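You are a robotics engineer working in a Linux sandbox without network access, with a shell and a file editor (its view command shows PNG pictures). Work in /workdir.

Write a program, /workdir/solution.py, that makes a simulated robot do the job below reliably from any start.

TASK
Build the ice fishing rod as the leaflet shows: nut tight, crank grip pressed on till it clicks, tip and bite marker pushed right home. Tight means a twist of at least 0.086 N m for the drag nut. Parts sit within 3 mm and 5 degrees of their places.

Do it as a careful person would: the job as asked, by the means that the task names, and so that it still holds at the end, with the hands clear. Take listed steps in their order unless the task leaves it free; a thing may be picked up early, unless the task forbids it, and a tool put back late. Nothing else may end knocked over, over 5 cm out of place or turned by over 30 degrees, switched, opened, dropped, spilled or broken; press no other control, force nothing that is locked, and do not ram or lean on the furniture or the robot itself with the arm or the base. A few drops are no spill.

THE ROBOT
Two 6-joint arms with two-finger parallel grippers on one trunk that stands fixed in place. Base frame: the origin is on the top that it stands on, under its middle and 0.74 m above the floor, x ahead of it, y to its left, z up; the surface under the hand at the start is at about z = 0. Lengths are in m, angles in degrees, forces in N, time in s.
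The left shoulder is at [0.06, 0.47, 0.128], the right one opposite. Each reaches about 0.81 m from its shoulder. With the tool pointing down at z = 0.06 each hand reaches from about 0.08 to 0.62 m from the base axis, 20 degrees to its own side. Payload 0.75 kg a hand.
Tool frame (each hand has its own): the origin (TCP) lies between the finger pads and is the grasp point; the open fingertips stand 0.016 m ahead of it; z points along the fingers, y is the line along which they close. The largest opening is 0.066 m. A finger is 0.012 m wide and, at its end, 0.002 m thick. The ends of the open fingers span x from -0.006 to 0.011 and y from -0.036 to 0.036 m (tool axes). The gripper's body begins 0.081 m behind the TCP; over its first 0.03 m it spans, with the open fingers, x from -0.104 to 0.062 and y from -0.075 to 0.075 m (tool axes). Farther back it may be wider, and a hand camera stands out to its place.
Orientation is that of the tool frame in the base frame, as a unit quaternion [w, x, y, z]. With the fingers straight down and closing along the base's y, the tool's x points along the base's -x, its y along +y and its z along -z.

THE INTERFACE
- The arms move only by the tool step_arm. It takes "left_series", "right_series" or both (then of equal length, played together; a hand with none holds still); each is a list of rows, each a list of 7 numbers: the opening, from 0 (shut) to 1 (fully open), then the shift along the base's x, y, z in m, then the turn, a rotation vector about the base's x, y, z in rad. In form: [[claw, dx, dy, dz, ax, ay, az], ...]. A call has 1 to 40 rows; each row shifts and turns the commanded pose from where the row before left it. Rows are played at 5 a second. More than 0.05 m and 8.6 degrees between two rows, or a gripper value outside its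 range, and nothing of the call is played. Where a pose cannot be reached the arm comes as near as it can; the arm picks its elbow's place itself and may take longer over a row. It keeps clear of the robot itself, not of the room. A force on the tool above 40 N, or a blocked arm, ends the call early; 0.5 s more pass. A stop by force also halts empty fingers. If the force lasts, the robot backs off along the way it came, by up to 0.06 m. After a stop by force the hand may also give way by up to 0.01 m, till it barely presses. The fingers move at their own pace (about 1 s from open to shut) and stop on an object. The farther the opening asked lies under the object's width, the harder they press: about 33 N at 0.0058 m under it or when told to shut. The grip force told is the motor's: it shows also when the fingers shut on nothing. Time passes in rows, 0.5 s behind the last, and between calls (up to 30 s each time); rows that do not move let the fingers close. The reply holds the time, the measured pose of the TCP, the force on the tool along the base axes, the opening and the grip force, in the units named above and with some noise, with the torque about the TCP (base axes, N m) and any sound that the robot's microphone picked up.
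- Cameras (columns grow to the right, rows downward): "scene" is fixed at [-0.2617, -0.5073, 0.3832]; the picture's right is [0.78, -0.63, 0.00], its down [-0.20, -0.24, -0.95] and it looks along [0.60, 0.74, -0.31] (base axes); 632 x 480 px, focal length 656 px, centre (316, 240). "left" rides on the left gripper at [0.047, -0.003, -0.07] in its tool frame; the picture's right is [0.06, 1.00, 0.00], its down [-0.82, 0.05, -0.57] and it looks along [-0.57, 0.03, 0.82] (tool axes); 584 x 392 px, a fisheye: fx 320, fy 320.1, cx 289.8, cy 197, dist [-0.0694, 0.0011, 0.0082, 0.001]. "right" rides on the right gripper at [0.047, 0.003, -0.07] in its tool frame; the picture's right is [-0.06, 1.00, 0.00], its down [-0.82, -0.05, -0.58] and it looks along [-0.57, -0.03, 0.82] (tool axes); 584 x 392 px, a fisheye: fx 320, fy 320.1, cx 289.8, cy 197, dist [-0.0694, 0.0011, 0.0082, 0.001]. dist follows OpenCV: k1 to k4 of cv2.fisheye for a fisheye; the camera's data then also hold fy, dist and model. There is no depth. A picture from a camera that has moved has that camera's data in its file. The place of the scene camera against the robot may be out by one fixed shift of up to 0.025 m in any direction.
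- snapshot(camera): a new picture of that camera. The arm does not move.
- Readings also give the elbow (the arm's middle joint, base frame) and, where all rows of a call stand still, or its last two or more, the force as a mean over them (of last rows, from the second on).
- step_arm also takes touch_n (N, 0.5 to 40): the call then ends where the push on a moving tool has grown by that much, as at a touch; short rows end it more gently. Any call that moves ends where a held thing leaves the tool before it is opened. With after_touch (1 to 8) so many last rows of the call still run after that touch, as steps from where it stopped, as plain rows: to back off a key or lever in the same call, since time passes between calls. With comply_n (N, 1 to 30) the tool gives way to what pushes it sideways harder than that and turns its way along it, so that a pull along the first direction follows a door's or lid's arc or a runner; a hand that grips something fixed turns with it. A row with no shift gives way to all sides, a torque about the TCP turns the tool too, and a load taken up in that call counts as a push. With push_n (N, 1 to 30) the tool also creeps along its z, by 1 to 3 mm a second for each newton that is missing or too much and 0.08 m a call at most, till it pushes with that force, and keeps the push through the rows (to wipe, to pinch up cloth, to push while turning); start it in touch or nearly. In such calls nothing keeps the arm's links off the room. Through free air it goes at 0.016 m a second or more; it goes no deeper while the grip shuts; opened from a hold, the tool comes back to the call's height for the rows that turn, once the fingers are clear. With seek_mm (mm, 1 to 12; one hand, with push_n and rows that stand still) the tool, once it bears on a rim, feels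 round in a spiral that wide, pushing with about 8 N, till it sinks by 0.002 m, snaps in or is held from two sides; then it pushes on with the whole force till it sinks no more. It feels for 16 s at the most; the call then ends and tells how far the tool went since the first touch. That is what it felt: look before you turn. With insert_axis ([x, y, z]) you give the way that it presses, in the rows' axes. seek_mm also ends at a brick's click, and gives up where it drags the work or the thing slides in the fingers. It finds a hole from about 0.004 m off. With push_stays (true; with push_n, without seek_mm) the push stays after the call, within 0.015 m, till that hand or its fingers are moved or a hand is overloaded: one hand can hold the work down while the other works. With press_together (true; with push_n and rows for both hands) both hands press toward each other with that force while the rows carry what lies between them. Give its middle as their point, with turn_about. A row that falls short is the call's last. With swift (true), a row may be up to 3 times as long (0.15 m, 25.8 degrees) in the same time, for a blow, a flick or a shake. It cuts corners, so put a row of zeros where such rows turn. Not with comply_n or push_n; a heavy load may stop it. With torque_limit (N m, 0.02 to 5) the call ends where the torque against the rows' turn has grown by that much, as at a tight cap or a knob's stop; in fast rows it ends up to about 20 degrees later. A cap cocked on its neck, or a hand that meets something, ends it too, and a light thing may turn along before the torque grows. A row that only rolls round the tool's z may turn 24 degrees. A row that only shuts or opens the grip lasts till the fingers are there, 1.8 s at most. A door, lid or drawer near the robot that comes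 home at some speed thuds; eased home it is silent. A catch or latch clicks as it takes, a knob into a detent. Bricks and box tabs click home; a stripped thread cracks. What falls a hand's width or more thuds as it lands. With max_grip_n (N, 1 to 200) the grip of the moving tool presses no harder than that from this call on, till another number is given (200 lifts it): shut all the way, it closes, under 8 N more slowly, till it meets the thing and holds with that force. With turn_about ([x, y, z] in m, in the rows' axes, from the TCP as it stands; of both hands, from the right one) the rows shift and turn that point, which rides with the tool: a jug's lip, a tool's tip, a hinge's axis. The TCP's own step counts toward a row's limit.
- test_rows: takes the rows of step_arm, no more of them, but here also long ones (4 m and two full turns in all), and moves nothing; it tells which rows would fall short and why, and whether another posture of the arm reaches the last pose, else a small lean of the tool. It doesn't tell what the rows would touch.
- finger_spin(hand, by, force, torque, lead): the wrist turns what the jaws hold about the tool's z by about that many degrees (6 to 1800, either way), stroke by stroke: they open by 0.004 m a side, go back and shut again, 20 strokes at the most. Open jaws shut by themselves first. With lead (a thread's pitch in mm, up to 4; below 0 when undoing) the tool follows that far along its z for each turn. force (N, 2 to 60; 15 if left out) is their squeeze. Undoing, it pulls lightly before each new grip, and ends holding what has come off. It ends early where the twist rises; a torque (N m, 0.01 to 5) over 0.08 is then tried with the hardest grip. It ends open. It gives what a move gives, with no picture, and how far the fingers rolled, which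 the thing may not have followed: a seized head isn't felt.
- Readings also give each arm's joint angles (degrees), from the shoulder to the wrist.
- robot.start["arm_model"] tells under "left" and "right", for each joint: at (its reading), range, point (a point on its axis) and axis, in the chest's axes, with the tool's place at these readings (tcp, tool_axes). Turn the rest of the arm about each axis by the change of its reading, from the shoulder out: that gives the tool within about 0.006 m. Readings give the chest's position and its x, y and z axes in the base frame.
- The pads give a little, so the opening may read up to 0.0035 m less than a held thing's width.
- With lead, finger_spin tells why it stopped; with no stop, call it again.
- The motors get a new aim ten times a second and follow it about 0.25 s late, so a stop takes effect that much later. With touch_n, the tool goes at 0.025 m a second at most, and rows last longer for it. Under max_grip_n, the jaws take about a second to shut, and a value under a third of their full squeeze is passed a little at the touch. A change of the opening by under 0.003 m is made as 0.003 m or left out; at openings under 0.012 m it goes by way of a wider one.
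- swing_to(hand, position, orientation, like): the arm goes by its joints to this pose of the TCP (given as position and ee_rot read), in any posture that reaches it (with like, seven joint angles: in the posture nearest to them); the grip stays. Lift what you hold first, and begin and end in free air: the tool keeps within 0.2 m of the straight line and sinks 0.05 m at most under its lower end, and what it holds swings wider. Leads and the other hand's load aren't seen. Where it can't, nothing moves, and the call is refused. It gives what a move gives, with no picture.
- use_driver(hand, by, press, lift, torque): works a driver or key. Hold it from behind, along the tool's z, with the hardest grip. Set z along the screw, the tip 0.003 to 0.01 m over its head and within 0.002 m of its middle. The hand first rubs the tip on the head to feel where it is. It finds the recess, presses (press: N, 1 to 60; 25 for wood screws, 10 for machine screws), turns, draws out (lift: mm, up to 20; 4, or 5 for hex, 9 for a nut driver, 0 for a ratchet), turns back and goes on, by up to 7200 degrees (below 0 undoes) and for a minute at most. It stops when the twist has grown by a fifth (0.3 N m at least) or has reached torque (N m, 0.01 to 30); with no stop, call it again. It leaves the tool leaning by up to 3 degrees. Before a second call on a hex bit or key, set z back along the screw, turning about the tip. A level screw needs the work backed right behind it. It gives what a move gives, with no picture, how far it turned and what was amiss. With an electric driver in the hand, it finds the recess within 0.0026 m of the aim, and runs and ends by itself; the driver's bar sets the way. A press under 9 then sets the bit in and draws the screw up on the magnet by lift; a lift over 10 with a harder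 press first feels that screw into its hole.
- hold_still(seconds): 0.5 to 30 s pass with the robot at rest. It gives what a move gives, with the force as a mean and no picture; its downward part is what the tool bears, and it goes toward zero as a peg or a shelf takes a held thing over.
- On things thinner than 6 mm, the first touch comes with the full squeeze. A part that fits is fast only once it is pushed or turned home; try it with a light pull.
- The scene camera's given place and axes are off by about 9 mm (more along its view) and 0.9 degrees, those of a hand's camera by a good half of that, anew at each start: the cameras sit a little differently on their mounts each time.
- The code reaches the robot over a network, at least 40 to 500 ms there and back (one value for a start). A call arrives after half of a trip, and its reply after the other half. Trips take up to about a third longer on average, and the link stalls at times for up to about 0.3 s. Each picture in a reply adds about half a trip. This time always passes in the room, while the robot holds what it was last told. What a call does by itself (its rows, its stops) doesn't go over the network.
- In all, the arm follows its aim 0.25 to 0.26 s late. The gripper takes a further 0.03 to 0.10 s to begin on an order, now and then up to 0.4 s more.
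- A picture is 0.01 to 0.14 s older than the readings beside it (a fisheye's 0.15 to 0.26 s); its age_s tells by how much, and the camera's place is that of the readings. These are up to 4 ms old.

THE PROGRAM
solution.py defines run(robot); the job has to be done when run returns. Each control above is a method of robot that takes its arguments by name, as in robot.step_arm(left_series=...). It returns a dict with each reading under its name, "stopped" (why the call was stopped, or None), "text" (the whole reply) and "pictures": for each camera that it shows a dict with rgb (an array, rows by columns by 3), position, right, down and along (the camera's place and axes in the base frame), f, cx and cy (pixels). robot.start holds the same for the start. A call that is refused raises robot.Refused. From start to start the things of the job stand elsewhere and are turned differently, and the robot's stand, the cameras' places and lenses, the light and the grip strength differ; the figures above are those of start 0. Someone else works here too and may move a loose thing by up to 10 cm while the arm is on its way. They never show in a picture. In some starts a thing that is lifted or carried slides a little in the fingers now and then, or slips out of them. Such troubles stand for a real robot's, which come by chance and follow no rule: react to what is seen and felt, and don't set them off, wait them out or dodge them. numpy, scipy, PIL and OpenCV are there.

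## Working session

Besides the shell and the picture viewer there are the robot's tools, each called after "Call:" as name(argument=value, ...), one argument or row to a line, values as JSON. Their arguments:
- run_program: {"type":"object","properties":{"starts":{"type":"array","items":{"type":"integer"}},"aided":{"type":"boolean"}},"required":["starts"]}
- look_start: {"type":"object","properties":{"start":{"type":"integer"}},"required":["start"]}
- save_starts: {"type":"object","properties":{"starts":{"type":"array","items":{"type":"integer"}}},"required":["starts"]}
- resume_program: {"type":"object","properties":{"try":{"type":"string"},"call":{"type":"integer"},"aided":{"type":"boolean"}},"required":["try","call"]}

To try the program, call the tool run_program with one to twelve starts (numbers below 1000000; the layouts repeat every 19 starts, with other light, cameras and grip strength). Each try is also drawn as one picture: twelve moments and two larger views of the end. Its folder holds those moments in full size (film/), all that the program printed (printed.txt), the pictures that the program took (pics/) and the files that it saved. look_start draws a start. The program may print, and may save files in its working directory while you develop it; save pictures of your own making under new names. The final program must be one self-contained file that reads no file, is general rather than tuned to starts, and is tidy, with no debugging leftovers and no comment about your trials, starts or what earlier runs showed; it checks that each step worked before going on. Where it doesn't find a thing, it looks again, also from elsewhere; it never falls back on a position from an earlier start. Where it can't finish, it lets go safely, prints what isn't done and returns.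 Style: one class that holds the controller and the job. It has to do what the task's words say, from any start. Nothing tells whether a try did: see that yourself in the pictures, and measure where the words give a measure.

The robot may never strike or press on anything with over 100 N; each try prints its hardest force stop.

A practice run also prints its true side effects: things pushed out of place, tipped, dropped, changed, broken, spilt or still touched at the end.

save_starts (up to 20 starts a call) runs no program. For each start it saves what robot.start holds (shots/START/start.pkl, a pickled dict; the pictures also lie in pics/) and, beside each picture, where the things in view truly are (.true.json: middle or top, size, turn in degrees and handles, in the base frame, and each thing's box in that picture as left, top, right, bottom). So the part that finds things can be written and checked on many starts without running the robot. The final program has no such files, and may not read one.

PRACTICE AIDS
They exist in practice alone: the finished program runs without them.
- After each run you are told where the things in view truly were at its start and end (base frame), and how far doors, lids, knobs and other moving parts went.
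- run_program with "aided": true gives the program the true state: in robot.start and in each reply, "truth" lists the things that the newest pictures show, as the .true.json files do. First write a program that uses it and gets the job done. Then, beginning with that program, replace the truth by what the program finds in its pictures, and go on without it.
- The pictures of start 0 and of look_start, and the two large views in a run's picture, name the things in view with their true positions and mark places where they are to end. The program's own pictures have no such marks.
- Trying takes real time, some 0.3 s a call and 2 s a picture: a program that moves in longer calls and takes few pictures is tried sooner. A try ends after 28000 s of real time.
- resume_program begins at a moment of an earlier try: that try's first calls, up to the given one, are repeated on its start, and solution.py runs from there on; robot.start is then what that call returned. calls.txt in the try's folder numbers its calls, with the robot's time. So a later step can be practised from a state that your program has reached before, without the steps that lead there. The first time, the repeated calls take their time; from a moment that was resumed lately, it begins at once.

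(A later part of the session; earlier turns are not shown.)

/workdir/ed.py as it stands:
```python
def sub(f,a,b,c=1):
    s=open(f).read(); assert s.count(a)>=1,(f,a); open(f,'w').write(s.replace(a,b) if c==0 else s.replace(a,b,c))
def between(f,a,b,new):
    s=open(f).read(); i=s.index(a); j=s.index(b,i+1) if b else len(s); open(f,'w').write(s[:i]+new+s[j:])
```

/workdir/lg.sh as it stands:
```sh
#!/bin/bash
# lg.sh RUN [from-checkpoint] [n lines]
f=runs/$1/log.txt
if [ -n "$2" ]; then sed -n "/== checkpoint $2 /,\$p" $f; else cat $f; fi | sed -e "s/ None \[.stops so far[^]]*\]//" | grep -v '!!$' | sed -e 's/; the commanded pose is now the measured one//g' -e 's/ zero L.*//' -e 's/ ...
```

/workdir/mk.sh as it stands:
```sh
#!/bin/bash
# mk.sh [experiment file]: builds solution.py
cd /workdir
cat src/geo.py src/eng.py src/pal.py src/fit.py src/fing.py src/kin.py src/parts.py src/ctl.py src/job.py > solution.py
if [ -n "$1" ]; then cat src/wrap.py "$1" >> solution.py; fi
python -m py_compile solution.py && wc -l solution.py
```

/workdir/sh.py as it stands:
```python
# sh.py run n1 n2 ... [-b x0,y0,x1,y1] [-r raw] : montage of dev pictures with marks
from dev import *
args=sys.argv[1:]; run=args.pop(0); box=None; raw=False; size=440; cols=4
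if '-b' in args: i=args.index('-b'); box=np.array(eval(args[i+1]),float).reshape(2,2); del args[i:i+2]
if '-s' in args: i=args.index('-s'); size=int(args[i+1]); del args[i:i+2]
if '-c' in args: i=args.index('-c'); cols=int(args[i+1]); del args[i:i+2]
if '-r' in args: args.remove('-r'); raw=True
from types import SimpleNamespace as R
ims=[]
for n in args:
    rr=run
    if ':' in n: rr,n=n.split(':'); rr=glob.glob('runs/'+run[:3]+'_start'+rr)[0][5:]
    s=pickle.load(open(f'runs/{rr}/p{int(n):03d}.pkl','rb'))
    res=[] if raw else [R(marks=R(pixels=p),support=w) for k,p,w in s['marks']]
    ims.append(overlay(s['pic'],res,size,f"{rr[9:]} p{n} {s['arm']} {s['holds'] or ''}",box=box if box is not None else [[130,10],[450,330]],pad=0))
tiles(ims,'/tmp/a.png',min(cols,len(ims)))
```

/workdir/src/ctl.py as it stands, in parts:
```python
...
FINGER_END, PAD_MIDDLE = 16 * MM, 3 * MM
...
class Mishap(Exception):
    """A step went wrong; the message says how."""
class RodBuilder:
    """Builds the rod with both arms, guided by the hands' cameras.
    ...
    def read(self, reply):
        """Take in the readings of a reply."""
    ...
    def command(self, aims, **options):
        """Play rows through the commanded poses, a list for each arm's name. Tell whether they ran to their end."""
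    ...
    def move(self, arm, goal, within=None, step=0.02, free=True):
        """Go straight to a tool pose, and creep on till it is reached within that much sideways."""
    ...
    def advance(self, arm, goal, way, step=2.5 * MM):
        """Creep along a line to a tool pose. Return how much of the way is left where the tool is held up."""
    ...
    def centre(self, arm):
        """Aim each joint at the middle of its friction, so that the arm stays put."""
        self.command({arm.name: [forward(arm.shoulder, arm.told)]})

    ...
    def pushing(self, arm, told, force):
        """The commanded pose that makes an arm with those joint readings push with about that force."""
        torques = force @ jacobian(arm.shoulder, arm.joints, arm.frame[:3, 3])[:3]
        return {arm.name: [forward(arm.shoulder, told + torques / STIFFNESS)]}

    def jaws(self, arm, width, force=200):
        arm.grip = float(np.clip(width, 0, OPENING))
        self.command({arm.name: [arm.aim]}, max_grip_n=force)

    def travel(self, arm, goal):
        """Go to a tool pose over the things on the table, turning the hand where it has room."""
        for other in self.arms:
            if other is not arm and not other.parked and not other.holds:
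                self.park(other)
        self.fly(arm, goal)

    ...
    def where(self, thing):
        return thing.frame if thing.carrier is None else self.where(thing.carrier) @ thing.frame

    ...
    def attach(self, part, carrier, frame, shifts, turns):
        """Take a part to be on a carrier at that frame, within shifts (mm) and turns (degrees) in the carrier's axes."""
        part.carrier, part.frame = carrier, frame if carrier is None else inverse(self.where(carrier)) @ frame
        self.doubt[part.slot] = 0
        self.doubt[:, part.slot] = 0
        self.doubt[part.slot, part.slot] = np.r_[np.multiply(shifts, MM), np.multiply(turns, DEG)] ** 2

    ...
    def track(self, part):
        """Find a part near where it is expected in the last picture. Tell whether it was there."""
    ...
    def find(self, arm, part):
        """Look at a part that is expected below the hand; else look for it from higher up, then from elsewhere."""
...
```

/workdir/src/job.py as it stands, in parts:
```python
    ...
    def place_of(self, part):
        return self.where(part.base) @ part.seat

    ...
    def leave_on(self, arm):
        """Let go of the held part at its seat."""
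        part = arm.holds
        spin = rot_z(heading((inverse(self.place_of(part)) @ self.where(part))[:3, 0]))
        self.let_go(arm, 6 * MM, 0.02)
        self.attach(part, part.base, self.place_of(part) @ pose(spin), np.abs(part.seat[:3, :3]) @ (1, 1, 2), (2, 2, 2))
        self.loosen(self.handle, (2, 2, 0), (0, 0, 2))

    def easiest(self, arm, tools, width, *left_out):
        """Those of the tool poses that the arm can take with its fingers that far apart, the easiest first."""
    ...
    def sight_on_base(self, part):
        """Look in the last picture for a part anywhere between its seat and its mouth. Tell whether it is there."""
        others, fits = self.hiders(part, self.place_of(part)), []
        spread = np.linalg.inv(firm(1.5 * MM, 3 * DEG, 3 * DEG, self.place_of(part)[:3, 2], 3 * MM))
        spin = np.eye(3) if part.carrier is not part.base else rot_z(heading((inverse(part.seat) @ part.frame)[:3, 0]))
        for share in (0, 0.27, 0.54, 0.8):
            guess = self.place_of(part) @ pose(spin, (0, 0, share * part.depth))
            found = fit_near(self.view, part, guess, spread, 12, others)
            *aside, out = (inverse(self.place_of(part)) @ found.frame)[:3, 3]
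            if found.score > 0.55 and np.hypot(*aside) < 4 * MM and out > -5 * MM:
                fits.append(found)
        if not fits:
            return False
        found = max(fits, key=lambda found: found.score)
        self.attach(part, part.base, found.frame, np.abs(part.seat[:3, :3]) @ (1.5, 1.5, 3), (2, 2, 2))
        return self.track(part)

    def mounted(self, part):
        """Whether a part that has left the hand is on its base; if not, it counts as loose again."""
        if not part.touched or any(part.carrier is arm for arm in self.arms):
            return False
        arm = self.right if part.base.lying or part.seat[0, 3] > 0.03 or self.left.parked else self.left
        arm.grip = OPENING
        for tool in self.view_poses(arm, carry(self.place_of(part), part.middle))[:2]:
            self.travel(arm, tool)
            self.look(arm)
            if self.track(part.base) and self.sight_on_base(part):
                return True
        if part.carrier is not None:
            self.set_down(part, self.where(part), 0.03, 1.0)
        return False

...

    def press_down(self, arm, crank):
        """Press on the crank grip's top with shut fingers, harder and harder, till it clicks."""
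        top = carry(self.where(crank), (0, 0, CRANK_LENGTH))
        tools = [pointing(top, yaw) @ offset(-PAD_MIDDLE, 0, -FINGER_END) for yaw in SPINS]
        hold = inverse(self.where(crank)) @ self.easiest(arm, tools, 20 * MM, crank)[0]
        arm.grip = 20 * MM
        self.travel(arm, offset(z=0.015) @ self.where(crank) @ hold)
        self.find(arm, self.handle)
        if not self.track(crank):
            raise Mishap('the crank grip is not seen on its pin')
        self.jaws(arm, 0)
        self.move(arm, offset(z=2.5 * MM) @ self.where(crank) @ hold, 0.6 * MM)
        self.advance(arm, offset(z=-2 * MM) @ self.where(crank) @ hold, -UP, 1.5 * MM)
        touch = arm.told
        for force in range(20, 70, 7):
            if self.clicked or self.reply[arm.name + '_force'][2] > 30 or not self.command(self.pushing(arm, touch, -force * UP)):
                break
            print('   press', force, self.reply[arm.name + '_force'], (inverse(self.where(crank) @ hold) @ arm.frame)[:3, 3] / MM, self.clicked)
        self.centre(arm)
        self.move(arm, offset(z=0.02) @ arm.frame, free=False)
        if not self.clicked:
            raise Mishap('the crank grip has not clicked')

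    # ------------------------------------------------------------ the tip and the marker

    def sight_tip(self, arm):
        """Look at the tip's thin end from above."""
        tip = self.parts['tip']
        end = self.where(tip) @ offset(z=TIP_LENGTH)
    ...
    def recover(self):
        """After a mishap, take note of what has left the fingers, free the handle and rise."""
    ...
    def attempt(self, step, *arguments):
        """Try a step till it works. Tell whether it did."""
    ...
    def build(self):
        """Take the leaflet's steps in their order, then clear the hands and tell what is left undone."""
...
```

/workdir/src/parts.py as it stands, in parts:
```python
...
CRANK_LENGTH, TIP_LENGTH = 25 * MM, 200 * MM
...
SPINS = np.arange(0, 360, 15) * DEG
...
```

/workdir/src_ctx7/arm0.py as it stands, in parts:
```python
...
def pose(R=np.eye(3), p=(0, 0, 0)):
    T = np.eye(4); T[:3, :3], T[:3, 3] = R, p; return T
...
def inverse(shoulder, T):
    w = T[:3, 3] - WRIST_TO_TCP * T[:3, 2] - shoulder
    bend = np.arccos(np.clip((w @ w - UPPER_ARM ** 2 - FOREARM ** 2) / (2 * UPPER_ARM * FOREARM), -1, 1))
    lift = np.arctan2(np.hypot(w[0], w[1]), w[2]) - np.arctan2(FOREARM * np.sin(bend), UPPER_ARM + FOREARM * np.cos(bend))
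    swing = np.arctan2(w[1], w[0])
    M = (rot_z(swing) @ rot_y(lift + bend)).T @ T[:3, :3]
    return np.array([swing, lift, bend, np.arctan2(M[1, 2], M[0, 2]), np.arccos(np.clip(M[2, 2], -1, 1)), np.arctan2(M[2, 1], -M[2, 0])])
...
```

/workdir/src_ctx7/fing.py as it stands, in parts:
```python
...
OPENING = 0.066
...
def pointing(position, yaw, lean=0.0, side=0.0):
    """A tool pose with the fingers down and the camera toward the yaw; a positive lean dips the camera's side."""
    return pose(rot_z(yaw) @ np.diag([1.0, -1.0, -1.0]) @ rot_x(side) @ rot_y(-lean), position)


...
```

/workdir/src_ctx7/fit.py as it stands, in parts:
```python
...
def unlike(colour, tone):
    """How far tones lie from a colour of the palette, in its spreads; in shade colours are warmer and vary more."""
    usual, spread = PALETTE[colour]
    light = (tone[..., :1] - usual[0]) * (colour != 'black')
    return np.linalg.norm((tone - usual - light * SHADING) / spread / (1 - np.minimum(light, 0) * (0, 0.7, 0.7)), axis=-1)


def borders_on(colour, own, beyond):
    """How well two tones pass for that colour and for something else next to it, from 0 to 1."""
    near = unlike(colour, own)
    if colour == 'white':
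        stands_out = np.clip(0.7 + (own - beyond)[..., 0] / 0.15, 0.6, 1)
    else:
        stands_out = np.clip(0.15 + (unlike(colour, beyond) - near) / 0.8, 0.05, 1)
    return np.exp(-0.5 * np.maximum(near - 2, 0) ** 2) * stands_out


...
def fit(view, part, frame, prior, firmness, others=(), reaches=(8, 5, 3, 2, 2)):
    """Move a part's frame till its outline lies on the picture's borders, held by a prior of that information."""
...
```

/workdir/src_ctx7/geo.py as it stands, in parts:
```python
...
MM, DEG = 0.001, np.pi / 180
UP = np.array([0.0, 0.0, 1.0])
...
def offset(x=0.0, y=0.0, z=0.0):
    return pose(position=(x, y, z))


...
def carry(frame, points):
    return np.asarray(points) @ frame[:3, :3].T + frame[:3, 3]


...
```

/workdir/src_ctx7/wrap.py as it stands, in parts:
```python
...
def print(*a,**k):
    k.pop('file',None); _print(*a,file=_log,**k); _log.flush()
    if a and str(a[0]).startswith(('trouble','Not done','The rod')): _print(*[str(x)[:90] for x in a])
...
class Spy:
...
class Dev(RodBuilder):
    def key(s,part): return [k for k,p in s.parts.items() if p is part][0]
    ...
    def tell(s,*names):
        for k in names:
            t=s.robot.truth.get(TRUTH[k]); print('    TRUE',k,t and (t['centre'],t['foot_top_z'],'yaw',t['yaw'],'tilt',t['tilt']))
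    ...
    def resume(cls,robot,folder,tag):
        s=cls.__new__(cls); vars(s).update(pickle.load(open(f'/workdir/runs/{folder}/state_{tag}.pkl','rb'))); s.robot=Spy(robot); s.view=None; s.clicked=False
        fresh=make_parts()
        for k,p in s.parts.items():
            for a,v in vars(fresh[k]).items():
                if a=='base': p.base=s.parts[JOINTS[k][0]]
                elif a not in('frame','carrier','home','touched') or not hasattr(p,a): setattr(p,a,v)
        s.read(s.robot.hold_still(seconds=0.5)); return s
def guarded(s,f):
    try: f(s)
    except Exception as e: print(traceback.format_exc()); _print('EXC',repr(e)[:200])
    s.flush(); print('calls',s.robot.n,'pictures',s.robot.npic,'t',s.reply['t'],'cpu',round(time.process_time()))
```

View /tmp/a.png

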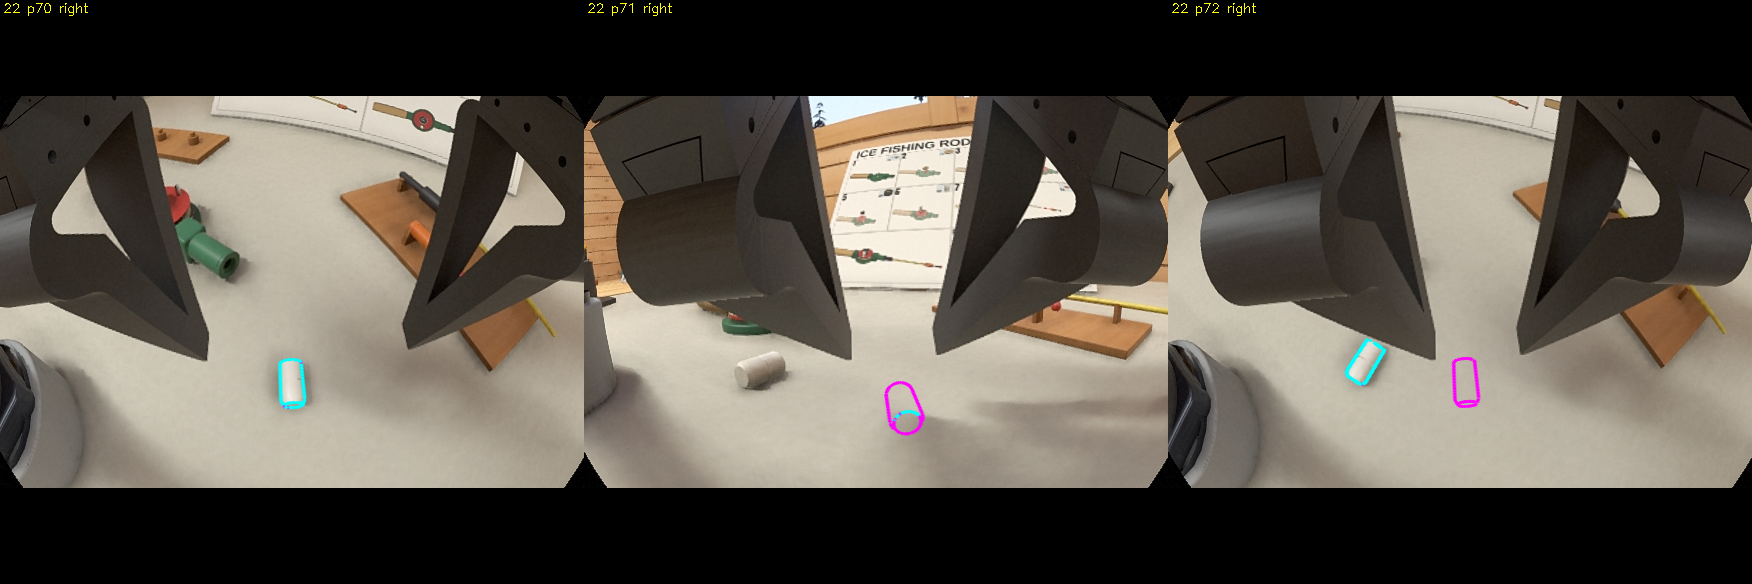

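```bash
cd /workdir && cat > t1.py <<'EOF'
from ed import *
C,J,P,F='src/ctl.py','src/job.py','src/parts.py','src/fit.py'
sub(F,'''    near = unlike(colour, own)
    if colour == 'white':''','''    near = unlike(colour, own)
    if colour == 'brass':  # glare washes its colour out
        near = np.where(own[..., 0] > np.maximum(beyond[..., 0] + 0.2, 0), np.minimum(near, 2), near)
    if colour == 'white':''')
sub(J,"np.abs(part.seat[:3, :3]) @ (1, 1, 2), (2, 2, 2))","(1, 1, 1), (2, 2, 2))")
between(J,"            *aside, out = ","    def mounted(",'''            *aside, found.out = (inverse(self.place_of(part)) @ found.frame)[:3, 3]
            if found.score > 0.55 and np.hypot(*aside) < 4 * MM and found.out > -5 * MM:
                fits.append(found)
        if not fits:
            return False
        found = max(fits, key=lambda found: found.score)
        frame, play = (found.frame, 3) if found.out > 2 * MM else (self.place_of(part) @ pose(spin), 1)
        self.attach(part, part.base, frame, np.abs(part.seat[:3, :3]) @ (1.5, 1.5, play), (2, 2, 2))
        return self.track(part)

''')
between(J,"    def press_down(","    # ------------------------------------------------------------ the tip and",'''    def press_down(self, arm, crank):
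        """Press on the crank grip's top with both fingertips, harder and harder, till it clicks."""
        top = carry(self.where(crank), (0, 0, CRANK_LENGTH))
        tools = [pointing(top, yaw) @ offset(-PAD_MIDDLE, 0, -FINGER_END) for yaw in SPINS]
        tool, arm.grip = self.easiest(arm, tools, 20 * MM, crank)[0], 20 * MM
        self.travel(arm, offset(z=0.015) @ tool)
        self.find(arm, self.handle)
        if not self.track(crank):
            raise Mishap('the crank grip is not seen on its pin')
        tool = offset(*(carry(self.where(crank), (0, 0, CRANK_LENGTH)) - top)) @ tool
        self.jaws(arm, 3.5 * MM)
        for leeway in np.linspace(1, 2, 5) * MM:
            self.move(arm, offset(z=2.5 * MM) @ tool, 0.6 * MM)
            self.advance(arm, offset(z=-2 * MM) @ tool, -UP, 1.5 * MM)
            if np.linalg.norm((arm.frame - tool)[:2, 3]) < leeway:
                break
            self.move(arm, offset(z=3 * MM) @ arm.frame, free=False)
        touch = arm.told
        for force in range(20, 80, 7):
            if self.clicked or self.reply[arm.name + '_force'][2] > 33 or not self.command(self.pushing(arm, touch, -force * UP)):
                break
            print('   press', force, self.reply[arm.name + '_force'], (inverse(tool) @ arm.frame)[:3, 3] / MM, self.clicked)
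        self.centre(arm)
        self.move(arm, offset(z=0.02) @ arm.frame, free=False)
        if not self.clicked:
            raise Mishap('the crank grip has not clicked')

''')
EOF
python t1.py; cat > exp/res.py <<'EOF'
def go(s):
    for name in STEPS:
        step={'handle': s.lay_out_handle, 'nut': s.fit_nut, 'crank': s.fit_crank, 'tip': s.push_on, 'marker': s.push_on}.get(name,s.slip_on)
        if not s.attempt(s.take_step,step,s.parts[name]): return print('Not done',name)
def run(robot):
    import glob,re
    t=robot.start['t']
    for f in sorted(glob.glob('/workdir/runs/0[3-9]*/log.txt'))[::-1]:
        for tag,tt in re.findall(r'== checkpoint (\w+) call \d+ t ([\d.]+)',open(f).read()):
            if abs(float(tt)-t)<0.051 and f.split('/')[3][:3] in RUNS:
                s=Dev.resume(robot,f.split('/')[3],tag); _print('resumed',f,tag)
                if tag[1].isdigit(): RodBuilder.recover(s)
                return guarded(s,go)
    _print('no checkpoint',t)
EOF
cat > res.sh <<'EOF'
#!/bin/bash
# res.sh RUN step step.. : resume build
r=$1; shift; (cat exp/res.py; echo "RUNS='$r'; STEPS='$*'.split()") > /tmp/res_exp.py; ./mk.sh /tmp/res_exp.py
EOF
chmod +x res.sh; ./res.sh 033 crank; ./lg.sh 033_start21 nut 22 130 | grep -B4 trouble;  ./lg.sh 033_start24 nut 22 130 | grep -B4 trouble; ./lg.sh 033_start35 "" 60 150 | grep -B5 -A22 trouble
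```

```text
1881 solution.py
 [381] p57 track crank FAIL 0.35/1.00 s0 err [54.2 37.6 -2.4]
 [384] p58 track crank FAIL 0.27/1.00 s0 err [54.2 37.6 -2.4]
 [384] p58 track crank ok 0.79/1.00 s0 err [-0.5 0.2 -1.7]
 [384] p58 search crank ok 0.79/1.00 s0 err [-0.5 0.2 -1.7]
trouble: no grasp for the crank grip is within reach
 [435] jaws left 20 -> 19.5 force 0.1
 [438] p61 track crank ok 0.83/1.00 s1 err [-2.5 -3.7 -1.2]
 [441] p62 track crank ok 0.81/1.00 s0 err [-2.7 -3.5 -1.9]
 [445] p63 track crank ok 0.60/1.00 s0 err [-2.8 -4. -1.1]
trouble: no grasp for the crank grip is within reach
 [28] p8 track handle ok 0.91/0.53 s2 err [ 5.1 -5.2 0.1] yaw -0.7
 before grip handle [-37.8 -0.2 28.2]
 [30] jaws left 0 -> 23.0 force 29.3
 [33] p9 track handle ok 0.89/0.41 s0 err [ 6.1 -5. 28.7] yaw -1.2 in hand [-37.1 -0.1 26.4] axis [ -0. 0.1 -57.3]
 [34] step_arm !! stopped in row 15 (left hand): the held thing left the tool ['stopped in row 15 (left hand): the held thing left the tool']
trouble: stopped in row 15 (left hand): the held thing left the tool
== checkpoint r34 call 34 t 55.9
 [37] jaws left 10 -> 9.9 force 0.0
 [42] p10 track handle ok 0.89/0.51 s2 err [ 3.7 -4.8 -0. ] yaw -0.8
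 [45] p11 track handle ok 0.91/0.53 s1 err [ 4.1 -4.5 0. ] yaw -0.8
 [48] p12 track handle ok 0.92/0.58 s1 err [ 3.6 -4.5 0. ] yaw -0.9
 [54] p13 track handle ok 0.89/0.55 s0 err [ 3.5 -4.3 0. ] yaw -0.9
 before grip handle [-38.1 0.4 28.2]
 [59] jaws left 0 -> 23.0 force 29.2
 [62] p14 track handle ok 0.86/0.42 s1 err [ 3.7 -4.8 31.3] yaw -1.0 in hand [-37.9 0.3 27.8] axis [ 0.6 -0.7 -57.3]
 [66] jaws left 31 -> 31.0 force 0.0
 [69] p15 track handle ok 0.91/0.58 s0 err [ 2.1 -5.5 0. ] yaw -0.7
 TRUE handle ([0.223, 0.039, 0.02], [0.0, 0.041], 'yaw', -89.0, 'tilt', 0)
== checkpoint handle call 69 t 102.3
 [72] p16 track cork ok 0.92/1.00 s3 err [ 6. -7.3 -0.1]
 [75] p17 track cork ok 0.87/1.00 s3 err [ 5.6 -7.7 -0.1]
 [81] p18 track cork ok 0.82/1.00 s2 err [ 5.4 -7.8 -0.1]
 before grip cork [ 3.7 -0.2 11.5]
 [87] jaws left 0 -> 30.6 force 28.9
 [90] p19 track cork ok 0.77/0.80 s1 err [ 5.7 -7.5 0.5] in hand [ 2.9 -0. 11.5] axis [ -0.6 -0.5 -57.3]
 [94] p20 track cork ok 0.88/0.80 s1 err [ 2.8 -6.3 -0.3] in hand [ 3. -0. 11.4] axis [ -0.3 -0.1 -57.3]
 [94] p20 track handle ok 0.95/0.48 s1 err [ 2.1 -5.9 0. ] yaw -0.6
 [99] p21 track cork ok 0.88/0.80 s0 err [ 1.7 -5.9 -0.8] in hand [ 3. -0. 11.3] axis [ -0.2 -0.1 -57.3]
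```

Call:
resume_program(
  try="033_start24",
  call=557,
  aided=true,
)

```text
start 24: the program ran to its end; ended at 793 s after 31 calls; force stops 0; side effects: none; picture: runs/034_start24/film.png
truly, at the start (base frame, m): rod handle middle [0.173, 0.19, 0.02], turned -79.0 degrees; cork washer middle [0.356, 0.292, 0.02], turned -96.0 degrees; red line spool middle [0.184, -0.053, 0.012], turned 90.0 degrees; brass washer middle [0.35, 0.238, 0.019], turned -96.0 degrees; yellow rod tip middle [0.368, -0.066, 0.02], turned -100.0 degrees; bite marker middle [0.327, -0.047, 0.02], turned -100.0 degrees; drag nut middle [0.36, 0.337, 0.015], turned -96.0 degrees; crank grip middle [0.511, 0.334, 0.006], turned -168.0 degrees; ice fishing lure middle [0.58, -0.5, 0.006], turned -88.0 degrees; ice fishing lure middle [0.62, -0.42, 0.006], turned -101.0 degrees; parts board middle [0.357, 0.307, 0.012], turned -96.0 degrees; woolly hat middle [0.57, 0.548, 0.093], turned -75.0 degrees; leaflet middle [0.542, 0.049, 0.133], turned -83.0 degrees; cloudberry jar middle [0.63, -0.82, 0.053], turned -127.0 degrees
truly, at the end (base frame, m): rod handle middle [0.249, 0.048, 0.02], turned -88.0 degrees; red line spool middle [0.249, 0.015, 0.023], turned 159.0 degrees; brass washer middle [0.249, 0.015, 0.026], turned -76.0 degrees; yellow rod tip middle [0.368, -0.066, 0.02], turned -100.0 degrees; bite marker middle [0.327, -0.047, 0.02], turned -100.0 degrees; drag nut middle [0.25, 0.015, 0.034], turned -99.0 degrees; crank grip middle [0.228, 0.023, 0.038], turned -172.0 degrees; tip rest middle [0.349, -0.047, 0.011], turned -100.0 degrees; leaflet middle [0.543, 0.046, 0.133], turned -83.0 degrees; parts board middle [0.357, 0.308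, 0.012], turned -96.0 degrees; ice fishing lure middle [0.58, -0.5, 0.006], turned -88.0 degrees; ice fishing lure middle [0.62, -0.42, 0.006], turned -101.0 degrees
resumed /workdir/runs/033_start24/log.txt r557
```

Call:
resume_program(
  try="033_start37",
  call=461,
  aided=true,
)

```text
start 37: the program ran to its end; ended at 746 s after 38 calls; force stops 0; side effects: none; picture: runs/035_start37/film.png
truly, at the start (base frame, m): rod handle middle [0.201, 0.13, 0.02], turned 10.0 degrees; cork washer middle [0.368, 0.29, 0.02], turned -100.0 degrees; red line spool middle [0.2, -0.135, 0.012], turned -71.0 degrees; brass washer middle [0.359, 0.236, 0.019], turned -100.0 degrees; yellow rod tip middle [0.455, 0.027, 0.02], turned -71.0 degrees; bite marker middle [0.41, 0.024, 0.02], turned -71.0 degrees; drag nut middle [0.454, 0.287, 0.007], turned -26.0 degrees; crank grip middle [0.493, 0.392, 0.006], turned -29.0 degrees; tip rest middle [0.429, 0.034, 0.011], turned -71.0 degrees; parts board middle [0.371, 0.305, 0.012], turned -100.0 degrees; leaflet middle [0.628, 0.072, 0.133], turned -85.0 degrees; woolly hat middle [0.621, 0.598, 0.093], turned -75.0 degrees
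truly, at the end (base frame, m): rod handle middle [0.232, 0.037, 0.02], turned -88.0 degrees; red line spool middle [0.233, 0.004, 0.023], turned 119.0 degrees; brass washer middle [0.234, 0.005, 0.026], turned 44.0 degrees; yellow rod tip middle [0.455, 0.027, 0.02], turned -71.0 degrees; bite marker middle [0.41, 0.024, 0.02], turned -71.0 degrees; drag nut middle [0.233, 0.004, 0.034], turned -69.0 degrees; crank grip middle [0.222, 0.024, 0.038], turned 147.0 degrees; tip rest middle [0.429, 0.034, 0.011], turned -71.0 degrees; parts board middle [0.371, 0.304, 0.012], turned -100.0 degrees; leaflet middle [0.628, 0.072, 0.133], turned -85.0 degrees
resumed /workdir/runs/033_start37/log.txt r461
```

```bash
cd /workdir && grep -h 'press\|jaws' runs/034_start24/log.txt runs/035_start37/log.txt; cat > exp/drop.py <<'EOF'
class Drop(Dev):
    def command(s,aims,**o):
        arm=[a for a in s.arms if a.name in aims][0]; part=arm.holds; path=aims[arm.name]
        if part is not None and part.carrier is arm and len(path)>=7 and np.linalg.norm((path[-1]-path[0])[:2,3])>0.06 and not getattr(part,'dropped',0):
            part.dropped=1; moving=[i for i,p in enumerate(path) if np.linalg.norm((p-path[0])[:2,3])>0.02]
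            rng=np.random.default_rng(int(s.reply['t']*10)); share=rng.uniform(max(moving[0]-1,0)/len(path),0.9); real=s.robot.r.step_arm; left=[]
            def fake(**k):
                rows=k[arm.name+'_series']; first=int(share*len(rows))
                k[arm.name+'_series']=[[min(1,(arm.width+0.008)/OPENING) if i>=first else r[0],*r[1:]] for i,r in enumerate(rows)]
                return real(**k)
            s.robot.r=Record(step_arm=fake,back=s.robot.r)
            try: super().command(aims,**o)
            finally: s.robot.r=s.robot.r.back
            s.jaws(arm,0); s.robot.snapshot(camera='scene'); s.tell(s.key(part))
            raise Mishap('test drop '+s.key(part))
        return super().command(aims,**o)
def run(robot): guarded(Drop(Spy(robot)),lambda s:s.build())
EOF
./mk.sh exp/drop.py
```

```text
  [4] jaws left 10 -> 9.9 force 0.0
  [18] jaws left 4 -> 4.0 force 0.1
   press 20 [1.3, -6.4, 11.9] [-0.4  0.2  0.7] False
   press 27 [-1.2, 0.9, 11.9] [0.9 0.3 0.8] False
   press 34 [-1.6, -0.2, 15.6] [0.9 0.2 0.9] False
   press 41 [3.1, -12.8, 24.1] [ 1.3 -0.3  1.9] True
  [4] jaws left 10 -> 9.9 force 0.1
  [18] jaws left 4 -> 4.5 force 0.0
   press 20 [4.1, -9.3, 13.1] [-0.6 -0.2  1.1] False
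   press 27 [0.9, -1.0, 14.4] [-0.5 -0.1  1.2] False
   press 34 [3.5, -9.7, 21.3] [-0.5 -0.1  1.2] False
   press 41 [3.6, -11.9, 24.3] [-0.2 -0.4  2.2] True
1883 solution.py
```

Call:
run_program(
  starts=[25,26,27,28],
  aided=true,
)

```text
start 25: the program ran to its end; ended at 904 s after 542 calls; force stops 1, the hardest at 40 N; side effects: none; picture: runs/036_start25/film.png
truly, at the start (base frame, m): rod handle middle [0.215, 0.297, 0.02], turned -87.0 degrees; cork washer middle [0.435, 0.204, 0.02], turned -92.0 degrees; red line spool middle [0.216, 0.033, 0.012], turned -156.0 degrees; brass washer middle [0.433, 0.149, 0.019], turned -92.0 degrees; yellow rod tip middle [0.447, -0.056, 0.02], turned -94.0 degrees; bite marker middle [0.404, -0.042, 0.02], turned -94.0 degrees; drag nut middle [0.309, 0.257, 0.007], turned 119.0 degrees; crank grip middle [0.373, 0.342, 0.006], turned 108.0 degrees; ice fishing lure middle [0.63, -0.45, 0.006], turned -88.0 degrees; ice fishing lure middle [0.67, -0.37, 0.006], turned -101.0 degrees; parts board middle [0.435, 0.219, 0.012], turned -92.0 degrees; woolly hat middle [0.62, 0.598, 0.093], turned -75.0 degrees; leaflet middle [0.598, 0.159, 0.133], turned -86.0 degrees; cloudberry jar middle [0.68, -0.77, 0.053], turned -127.0 degrees
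truly, at the end (base frame, m): rod handle middle [0.181, 0.051, 0.032], turned -85.0 degrees; cork washer middle [0.189, 0.018, 0.027], turned -127.0 degrees; red line spool middle [0.219, 0.055, 0.012], turned -129.0 degrees; brass washer middle [0.432, 0.149, 0.019], turned -92.0 degrees; yellow rod tip middle [0.447, -0.056, 0.02], turned -94.0 degrees; bite marker middle [0.404, -0.042, 0.02], turned -94.0 degrees; drag nut middle [0.309, 0.257, 0.007], turned 119.0 degrees; crank grip middle [0.373, 0.342, 0.006], turned 108.0 degrees; parts board middle [0.435, 0.219, 0.012], turned -92.0 degrees; woolly hat middle [0.62, 0.598, 0.093], turned -75.0 degrees
trouble: test drop handle
trouble: test drop cork
trouble: test drop spool
trouble: not found: handle
trouble: not found: handle
trouble: not found: handle
trouble: not found: handle
trouble: not found: handle
Not done: spool, brass washer, drag nut, crank grip, tip, bite marker

start 26: the program ran to its end; ended at 1512 s after 1175 calls; force stops 0; side effects: none; picture: runs/036_start26/film.png
truly, at the start (base frame, m): rod handle middle [0.189, 0.001, 0.02], turned 46.0 degrees; cork washer middle [0.41, 0.152, 0.02], turned -93.0 degrees; red line spool middle [0.065, -0.174, 0.012], turned -95.0 degrees; brass washer middle [0.407, 0.097, 0.019], turned -93.0 degrees; yellow rod tip middle [0.392, -0.156, 0.02], turned -99.0 degrees; bite marker middle [0.35, -0.138, 0.02], turned -99.0 degrees; drag nut middle [0.336, 0.096, 0.007], turned -139.0 degrees; crank grip middle [0.511, 0.162, 0.006], turned -152.0 degrees; tip rest middle [0.372, -0.137, 0.011], turned -99.0 degrees; leaflet middle [0.583, -0.168, 0.133], turned -85.0 degrees; parts board middle [0.411, 0.167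, 0.012], turned -93.0 degrees
truly, at the end (base frame, m): rod handle middle [0.203, 0.031, 0.02], turned -92.0 degrees; red line spool middle [0.202, -0.002, 0.023], turned 18.0 degrees; brass washer middle [0.201, -0.002, 0.026], turned 16.0 degrees; yellow rod tip middle [0.196, -0.155, 0.013], turned -92.0 degrees; bite marker middle [0.191, -0.266, 0.011], turned -93.0 degrees; drag nut middle [0.202, -0.002, 0.034], turned 158.0 degrees; crank grip middle [0.223, 0.006, 0.038], turned -1.0 degrees; parts board middle [0.41, 0.168, 0.012], turned -93.0 degrees; tip rest middle [0.372, -0.137, 0.011], turned -99.0 degrees; woolly hat middle [0.62, 0.448, 0.093], turned -75.0 degrees; leaflet middle [0.583, -0.168, 0.133], turned -85.0 degrees
trouble: test drop cork
trouble: test drop spool
trouble: test drop brass
trouble: test drop nut
trouble: test drop crank
trouble: test drop tip
trouble: stopped in row 1 (right hand): the held thing left the tool; the commanded pose is now the
trouble: test drop marker
The rod is built.

start 27: the program ran to its end; ended at 1262 s after 1009 calls; force stops 0; side effects: none; picture: runs/036_start27/film.png
truly, at the start (base frame, m): rod handle middle [0.203, 0.219, 0.02], turned 6.0 degrees; cork washer middle [0.441, 0.273, 0.02], turned -67.0 degrees; red line spool middle [0.257, -0.094, 0.012], turned 74.0 degrees; yellow rod tip middle [0.442, 0.037, 0.02], turned -78.0 degrees; bite marker middle [0.396, 0.039, 0.02], turned -78.0 degrees; drag nut middle [0.262, 0.337, 0.007], turned 32.0 degrees; crank grip middle [0.339, 0.462, 0.006], turned 160.0 degrees; parts board middle [0.435, 0.286, 0.012], turned -67.0 degrees; ice fishing lure middle [0.63, -0.4, 0.006], turned -88.0 degrees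; ice fishing lure middle [0.67, -0.32, 0.006], turned -101.0 degrees; leaflet middle [0.632, 0.199, 0.133], turned -89.0 degrees; woolly hat middle [0.62, 0.648, 0.093], turned -75.0 degrees; cloudberry jar middle [0.68, -0.72, 0.053], turned -127.0 degrees
truly, at the end (base frame, m): 
trouble: test drop handle
trouble: test drop cork
trouble: test drop spool
trouble: test drop brass
trouble: the brass washer does not go on
trouble: the brass washer does not go on
trouble: the brass washer does not go on
trouble: the brass washer does not go on
trouble: the brass washer does not go on
Not done: brass washer, drag nut, crank grip, tip, bite marker

start 28: the program ran to its end; ended at 508 s after 309 calls; force stops 0; side effects: none; picture: runs/036_start28/film.png
truly, at the start (base frame, m): rod handle middle [0.187, 0.159, 0.02], turned 126.0 degrees; cork washer middle [0.401, 0.116, 0.02], turned -89.0 degrees; red line spool middle [0.15, -0.032, 0.012], turned 69.0 degrees; brass washer middle [0.402, 0.061, 0.019], turned -89.0 degrees; yellow rod tip middle [0.372, -0.097, 0.02], turned -64.0 degrees; bite marker middle [0.327, -0.107, 0.02], turned -64.0 degrees; drag nut middle [0.4, 0.161, 0.015], turned -89.0 degrees; crank grip middle [0.346, 0.33, 0.006], turned -179.0 degrees; tip rest middle [0.345, -0.094, 0.011], turned -64.0 degrees; leaflet middle [0.57, 0.014, 0.133], turned -88.0 degrees; parts board middle [0.401, 0.131, 0.012], turned -89.0 degrees
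truly, at the end (base frame, m): rod handle middle [0.198, 0.122, 0.02], turned -152.0 degrees; cork washer middle [0.401, 0.116, 0.02], turned -89.0 degrees; red line spool middle [0.15, -0.032, 0.012], turned 69.0 degrees; brass washer middle [0.402, 0.061, 0.019], turned -89.0 degrees; yellow rod tip middle [0.372, -0.097, 0.02], turned -64.0 degrees; bite marker middle [0.327, -0.107, 0.02], turned -64.0 degrees; drag nut middle [0.4, 0.161, 0.015], turned -89.0 degrees; crank grip middle [0.346, 0.33, 0.006], turned -179.0 degrees; tip rest middle [0.345, -0.094, 0.011], turned -64.0 degrees; parts board middle [0.401, 0.131, 0.012], turned -89.0 degrees; woolly hat middle [0.621, 0.448, 0.093], turned -75.0 degrees
trouble: test drop handle
trouble: not found: handle
trouble: not found: handle
trouble: not found: handle
trouble: not found: handle
trouble: not found: handle
Not done: handle, cork washer, spool, brass washer, drag nut, crank grip, tip, bite marker
```

```bash
cd /workdir; ./lg.sh 036_start28 "" 90 150 | grep -B4 -A22 -m1 trouble; echo ------; ./lg.sh 036_start25 cork 44 150
```

```text
 [36] jaws left 0 -> 23.0 force 33.7
 [39] p9 track handle ok 0.95/0.51 s1 err [ 7.1 -1.3 30.7] yaw 0.0 in hand [45. 0.4 27.9] axis [ -0.4 -0.3 -57.3]
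 [41] jaws left 0 -> 0.0 force 25.8
 TRUE handle ([0.198, 0.122, 0.02], [0.0, 0.041], 'yaw', -152.0, 'tilt', 0)
trouble: test drop handle
== checkpoint r42 call 42 t 61.1
 [45] jaws left 10 -> 10.1 force 0.1
 [50] p11 track handle FAIL 0.00/0.48 s0 err [ 78.7 -95.9 0. ] yaw 61.3
 [56] p13 track spool ok 0.70/1.00 s0 err [ 7.2 -3. 0. ]
 [59] p14 track crank ok 0.76/1.00 s0 err [10.4 -0.5 -2.5]
 [59] p14 track tip ok 0.92/0.88 s0 err [ 9.4 -4.7 0. ] yaw -0.2
 [59] p14 track marker ok 0.93/0.80 s0 err [ 8.7 -4. -0. ] yaw -0.7
 [62] p15 track cork ok 0.96/1.00 s1 err [10.3 -3.9 -0.1]
 [62] p15 track brass ok 0.91/1.00 s0 err [ 9.5 -4.1 -0. ]
 [62] p15 track nut ok 0.98/1.00 s0 err [10.6 -3.3 -0.7]
 [62] p15 track crank ok 0.85/1.00 s0 err [10.6 -0.5 -2.8]
 [62] p15 track tip ok 0.91/0.58 s0 err [ 9.5 -4.9 0.1] yaw -0.2
 [65] p16 track spool ok 0.93/0.31 s0 err [ 7.3 -3.6 0. ]
 [69] p17 track spool ok 0.95/1.00 s0 err [ 6.9 -3.7 0. ]
 [69] p17 track tip ok 0.95/1.00 s0 err [ 8.8 -5.4 0.1] yaw -0.2
 [69] p17 track marker ok 0.95/1.00 s0 err [ 8.3 -4.7 -0. ] yaw -0.7
 [72] p18 track cork ok 0.97/0.89 s0 err [ 9.3 -5. -0.1]
 [72] p18 track brass ok 0.93/0.45 s1 err [ 7.9 -5.9 -0.2]
 [72] p18 track nut ok 0.86/1.00 s0 err [ 9. -4.9 -0.3]
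 [72] p18 track tip ok 0.98/1.00 s3 err [ 3.9 -8.3 -0.1] yaw -0.8
 [72] p18 track marker ok 0.96/1.00 s0 err [ 2.4 -7.4 -0. ] yaw -1.1
 [75] p19 track brass ok 0.94/1.00 s0 err [ 4.7 -8. -0. ]
------
== checkpoint cork call 223 t 329.7
 [227] p42 track spool FAIL 0.07/1.00 s0 err [ 14.8 -71.5 -0.1]
 [227] p42 track spool ok 0.92/1.00 s1 err [ 1.4 -8.4 0. ]
 [227] p42 search spool ok 0.92/1.00 s1 err [ 1.4 -8.4 0. ]
 [231] p43 track spool ok 0.95/1.00 s6 err [-6.9 -6.9 -0. ]
 [234] p44 track spool ok 0.95/1.00 s0 err [-7.1 -6.9 -0. ]
 [237] p45 track spool ok 0.94/1.00 s0 err [-7.3 -7. 0. ]
 before grip spool [ 2.9 0.2 16. ]
 [242] jaws left 0 -> 56.4 force 33.0
 [245] p46 track spool ok 0.93/0.87 s2 err [-7.8 -7. 1. ] in hand [ 3.5 0. 16.8] axis [ 0.9 0.2 -57.3]
 [247] jaws left 0 -> 0.0 force 25.8
 TRUE spool ([0.209, 0.063, 0.012], [0.0, 0.025], 'yaw', -132.0, 'tilt', 0)
trouble: test drop spool
== checkpoint r248 call 248 t 373.6
 [251] jaws left 10 -> 10.0 force 0.1
 [256] p48 track handle ok 0.97/0.46 s0 err [-11. -8.2 -0.1] yaw -0.9
 [259] p49 track handle ok 0.88/0.57 s0 err [-11.2 -8.1 -0.1] yaw -0.9
 [262] p50 track handle ok 0.85/0.65 s0 err [-11.1 -8. -0.1] yaw -0.9
 [269] p51 track handle ok 0.83/0.56 s0 err [-11.1 -7.9 -0.1] yaw -0.9
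 before grip handle [-38.5 0.3 26.9]
 [273] jaws left 0 -> 22.9 force 32.7
 [276] p52 track handle ok 0.91/0.45 s0 err [-10.4 -7.7 31.9] yaw -0.7 in hand [-38.3 0.1 26.7] axis [ 0.1 -0.2 -57.3]
 [280] step_arm !! stopped in row 1 (left hand): the force on the tool passed its limit at 40 N (the readings are from after the stop) ['stops so far:
 [280] jaws left 31 -> 31.0 force 0.1
 [283] p53 track handle FAIL 0.35/0.62 s0 err [-3.1 -7.6 0. ] yaw -4.8
 [289] p55 track spool FAIL 0.03/0.28 s0 err [ 38.2 -96.8 0. ]
 [289] p55 track brass ok 0.81/0.86 s0 err [ -5.4 -11.6 -0. ]
 [289] p55 track nut ok 0.97/1.00 s0 err [-5.8 -8.2 1.3]
 [292] p56 track spool ok 0.64/0.73 s12 err [-8.1 -8. -0. ]
 [292] p56 track nut ok 0.98/1.00 s0 err [-5.5 -8.5 1. ]
 [295] p57 track brass ok 0.94/1.00 s0 err [ -5. -12. -0.]
 [295] p57 track nut ok 0.97/0.50 s0 err [-5.4 -8.6 1. ]
 [295] p57 track crank ok 0.91/1.00 s1 err [-2.2 -8.8 0. ]
 [295] p57 track tip ok 0.93/0.93 s0 err [ -8.6 -13.6 -0. ] yaw -1.5
 [295] p57 track marker ok 0.94/1.00 s0 err [-10.2 -11.6 -0. ] yaw -1.5
 [298] p58 track spool ok 0.57/1.00 s0 err [-7.7 -8. -0. ]
 [298] p58 track marker ok 0.86/0.57 s0 err [ -9.2 -12.2 -0. ] yaw -1.3
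 [302] p59 track spool FAIL 0.22/0.73 s0 err [-8. -7.6 -0. ]
 [302] p59 track tip ok 0.77/1.00 s2 err [ -7.5 -13.2 -0. ] yaw -0.7
 [302] p59 track marker ok 0.77/1.00 s1 err [ -7.9 -11.2 0. ] yaw -1.0
 [305] p60 track spool ok 0.54/0.15 s0 err [-6.3 -6.6 -0. ]
 [305] p60 track tip ok 0.93/0.68 s2 err [ -5.8 -11. -0. ] yaw -0.3
 [305] p60 track marker ok 0.91/0.42 s1 err [-6. -9.3 0. ] yaw -0.7
 [308] p61 track tip ok 0.97/0.89 s3 err [-4.9 -9.4 0. ] yaw -0.1
```

```bash
cd /workdir && ./lg.sh 036_start27 spool 62 150 | tail -54
```

```text
 [381] jaws left 0 -> 0.0 force 26.2
 TRUE brass ([0.327, 0.098, 0.001], [0.0, 0.002], 'yaw', -35.0, 'tilt', 180)
trouble: test drop brass
== checkpoint r382 call 382 t 473.1
 [385] jaws left 10 -> 9.9 force 0.1
 [390] p78 track handle ok 0.62/0.58 s0 err [-2.3 -3.3 -0.1] yaw -0.5
 [393] p79 track handle ok 0.89/0.60 s0 err [-1.9 -3.3 -0.1] yaw -0.6
 [396] p80 track handle ok 0.84/0.55 s0 err [-1.9 -3.3 -0.1] yaw -0.5
 [403] p81 track handle ok 0.75/0.50 s0 err [-2.1 -3.3 -0.1] yaw -0.5
 before grip handle [-38.1 -0.8 28.2]
 [407] jaws left 0 -> 23.0 force 33.1
 [410] p82 track handle ok 0.78/0.41 s0 err [-1.6 -2.5 27.7] yaw -0.4 in hand [-37.6 -0. 29.3] axis [ -0.2 -0.1 -57.3]
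 [414] jaws left 31 -> 31.0 force 0.0
 [417] p83 track handle ok 0.82/0.53 s0 err [-1.6 -2.5 -0. ] yaw 0.0
 [421] p84 track handle ok 0.60/0.78 s1 err [-1.5 -2.6 0. ] yaw 0.1
 [426] p85 track handle ok 0.60/0.73 s0 err [-1.7 -2.9 0. ] yaw -0.0
 [430] p86 track brass FAIL 0.00/1.00 s0 err [-110.8 -97.9 8.7]
 [437] p88 track handle ok 0.93/0.30 s0 err [-1.8 -2.9 0. ] yaw 0.0
 [437] p88 track nut ok 0.98/0.58 s0 err [-0.4 -2. 0.2]
 [437] p88 track tip ok 0.89/0.61 s0 err [-0.3 -5.2 -0. ] yaw -0.4
 [437] p88 track marker ok 0.90/0.51 s0 err [-0.6 -5. -0.1] yaw -0.9
 [440] p89 track handle ok 0.87/1.00 s1 err [-1.6 -3.2 0. ] yaw -0.0
 [440] p89 track nut ok 0.98/1.00 s0 err [-0.3 -2. 0.2]
 [440] p89 track crank ok 0.74/1.00 s0 err [ 1.4 0.2 -0.7]
 [443] p90 track handle ok 0.89/0.46 s0 err [-1.5 -3.3 0. ] yaw 0.0
 [443] p90 track brass ok 0.92/1.00 s1 err [-0.3 -4.5 -2.1]
 [443] p90 search brass ok 0.92/1.00 s1 err [-0.3 -4.5 -2.1]
 [443] p90 track crank ok 0.83/1.00 s0 err [ 1.2 0. -0.5]
 [443] p90 track tip ok 0.94/1.00 s0 err [-0.2 -5.2 -0. ] yaw -0.4
 [443] p90 track marker ok 0.91/1.00 s0 err [-0.7 -5. -0.1] yaw -0.8
 [446] p91 track brass ok 0.93/1.00 s0 err [-0.5 -4.2 -0.9]
 [449] p92 track brass ok 0.89/1.00 s0 err [-0.5 -4. -0.5]
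 [454] p93 track brass ok 0.83/1.00 s0 err [-0.5 -4. -0.3]
 before grip brass [ 2.7 0.2 15.6]
 [459] jaws left 0 -> 19.5 force 33.0
 [462] p94 track brass ok 0.82/0.78 s5 err [-0.2 -3.1 -0.7] in hand [ 4.4 -0. 16.2] axis [ -0.1 -0.8 -57.3]
 [466] p95 track brass ok 0.82/0.77 s1 err [-1.5 -3.5 -1.2] in hand [ 4.5 0. 16. ] axis [ 0.1 -0.6 -57.3]
 [466] p95 track handle ok 0.82/0.34 s0 err [-1.5 -3.2 0.1] yaw -0.1
 [471] p96 track brass ok 0.88/0.77 s2 err [-1.7 -4. -0.9] in hand [ 4.6 0. 15.7] axis [ -1. -0.4 -57.3]
 [471] p96 track handle ok 0.82/0.35 s0 err [-1.6 -3.1 0.1] yaw -0.0
 feed brass washer left 5.1 at [ 0.5 0.3 -10.5] [0.9, -1.6, 9.0]
 feed brass washer left 5.3 at [ -0.7 -0.4 -10.3] [-7.1, 11.9, 4.3]
 feed brass washer left 5.3 at [ -1. 0. -10.3] [-9.1, 15.6, 3.7]
 feed brass washer left 5.1 at [ 0.2 0.1 -10.5] [-3.0, 8.6, 7.0]
 [497] p97 track brass ok 0.87/0.76 s1 err [-1.6 -3.9 0.3] in hand [ 4.8 0. 15.1] axis [ -3.7 -0.3 -57.2]
 [497] p97 track handle ok 0.81/0.34 s0 err [-0.9 -3.8 0.1] yaw -0.0
 feed brass washer left 5.9 at [ 0.5 0.1 -9.7] [4.8, -10.2, 14.7]
 feed brass washer left 5.9 at [ 1.4 -0.3 -9.7] [2.2, -5.7, 8.6]
 feed brass washer left 5.9 at [ 0.9 0.4 -9.7] [-11.4, 17.6, 5.6]
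 feed brass washer left 6.1 at [ 0.6 1.1 -9.5] [1.1, -1.2, 11.4]
 [521] p98 track brass ok 0.90/0.77 s1 err [-1.6 -3.6 1. ] in hand [ 5. 0. 14.4] axis [ -5.8 -0.4 -57. ]
 [521] p98 track handle ok 0.88/0.34 s0 err [-0.9 -3.6 0.1] yaw -0.2
 feed brass washer left 6.7 at [-0.2 -0.3 -8.9] [4.2, -9.3, 15.7]
 feed brass washer left 6.8 at [ 0.3 0.1 -8.8] [-7.3, 12.6, 4.6]
```

```bash
cd /workdir && python sh.py 036_start28 11 12 13 14 25:53 27:94 27:96 27:98 -s 480 -b 0,0,584,392
```

```text
(no output)
```

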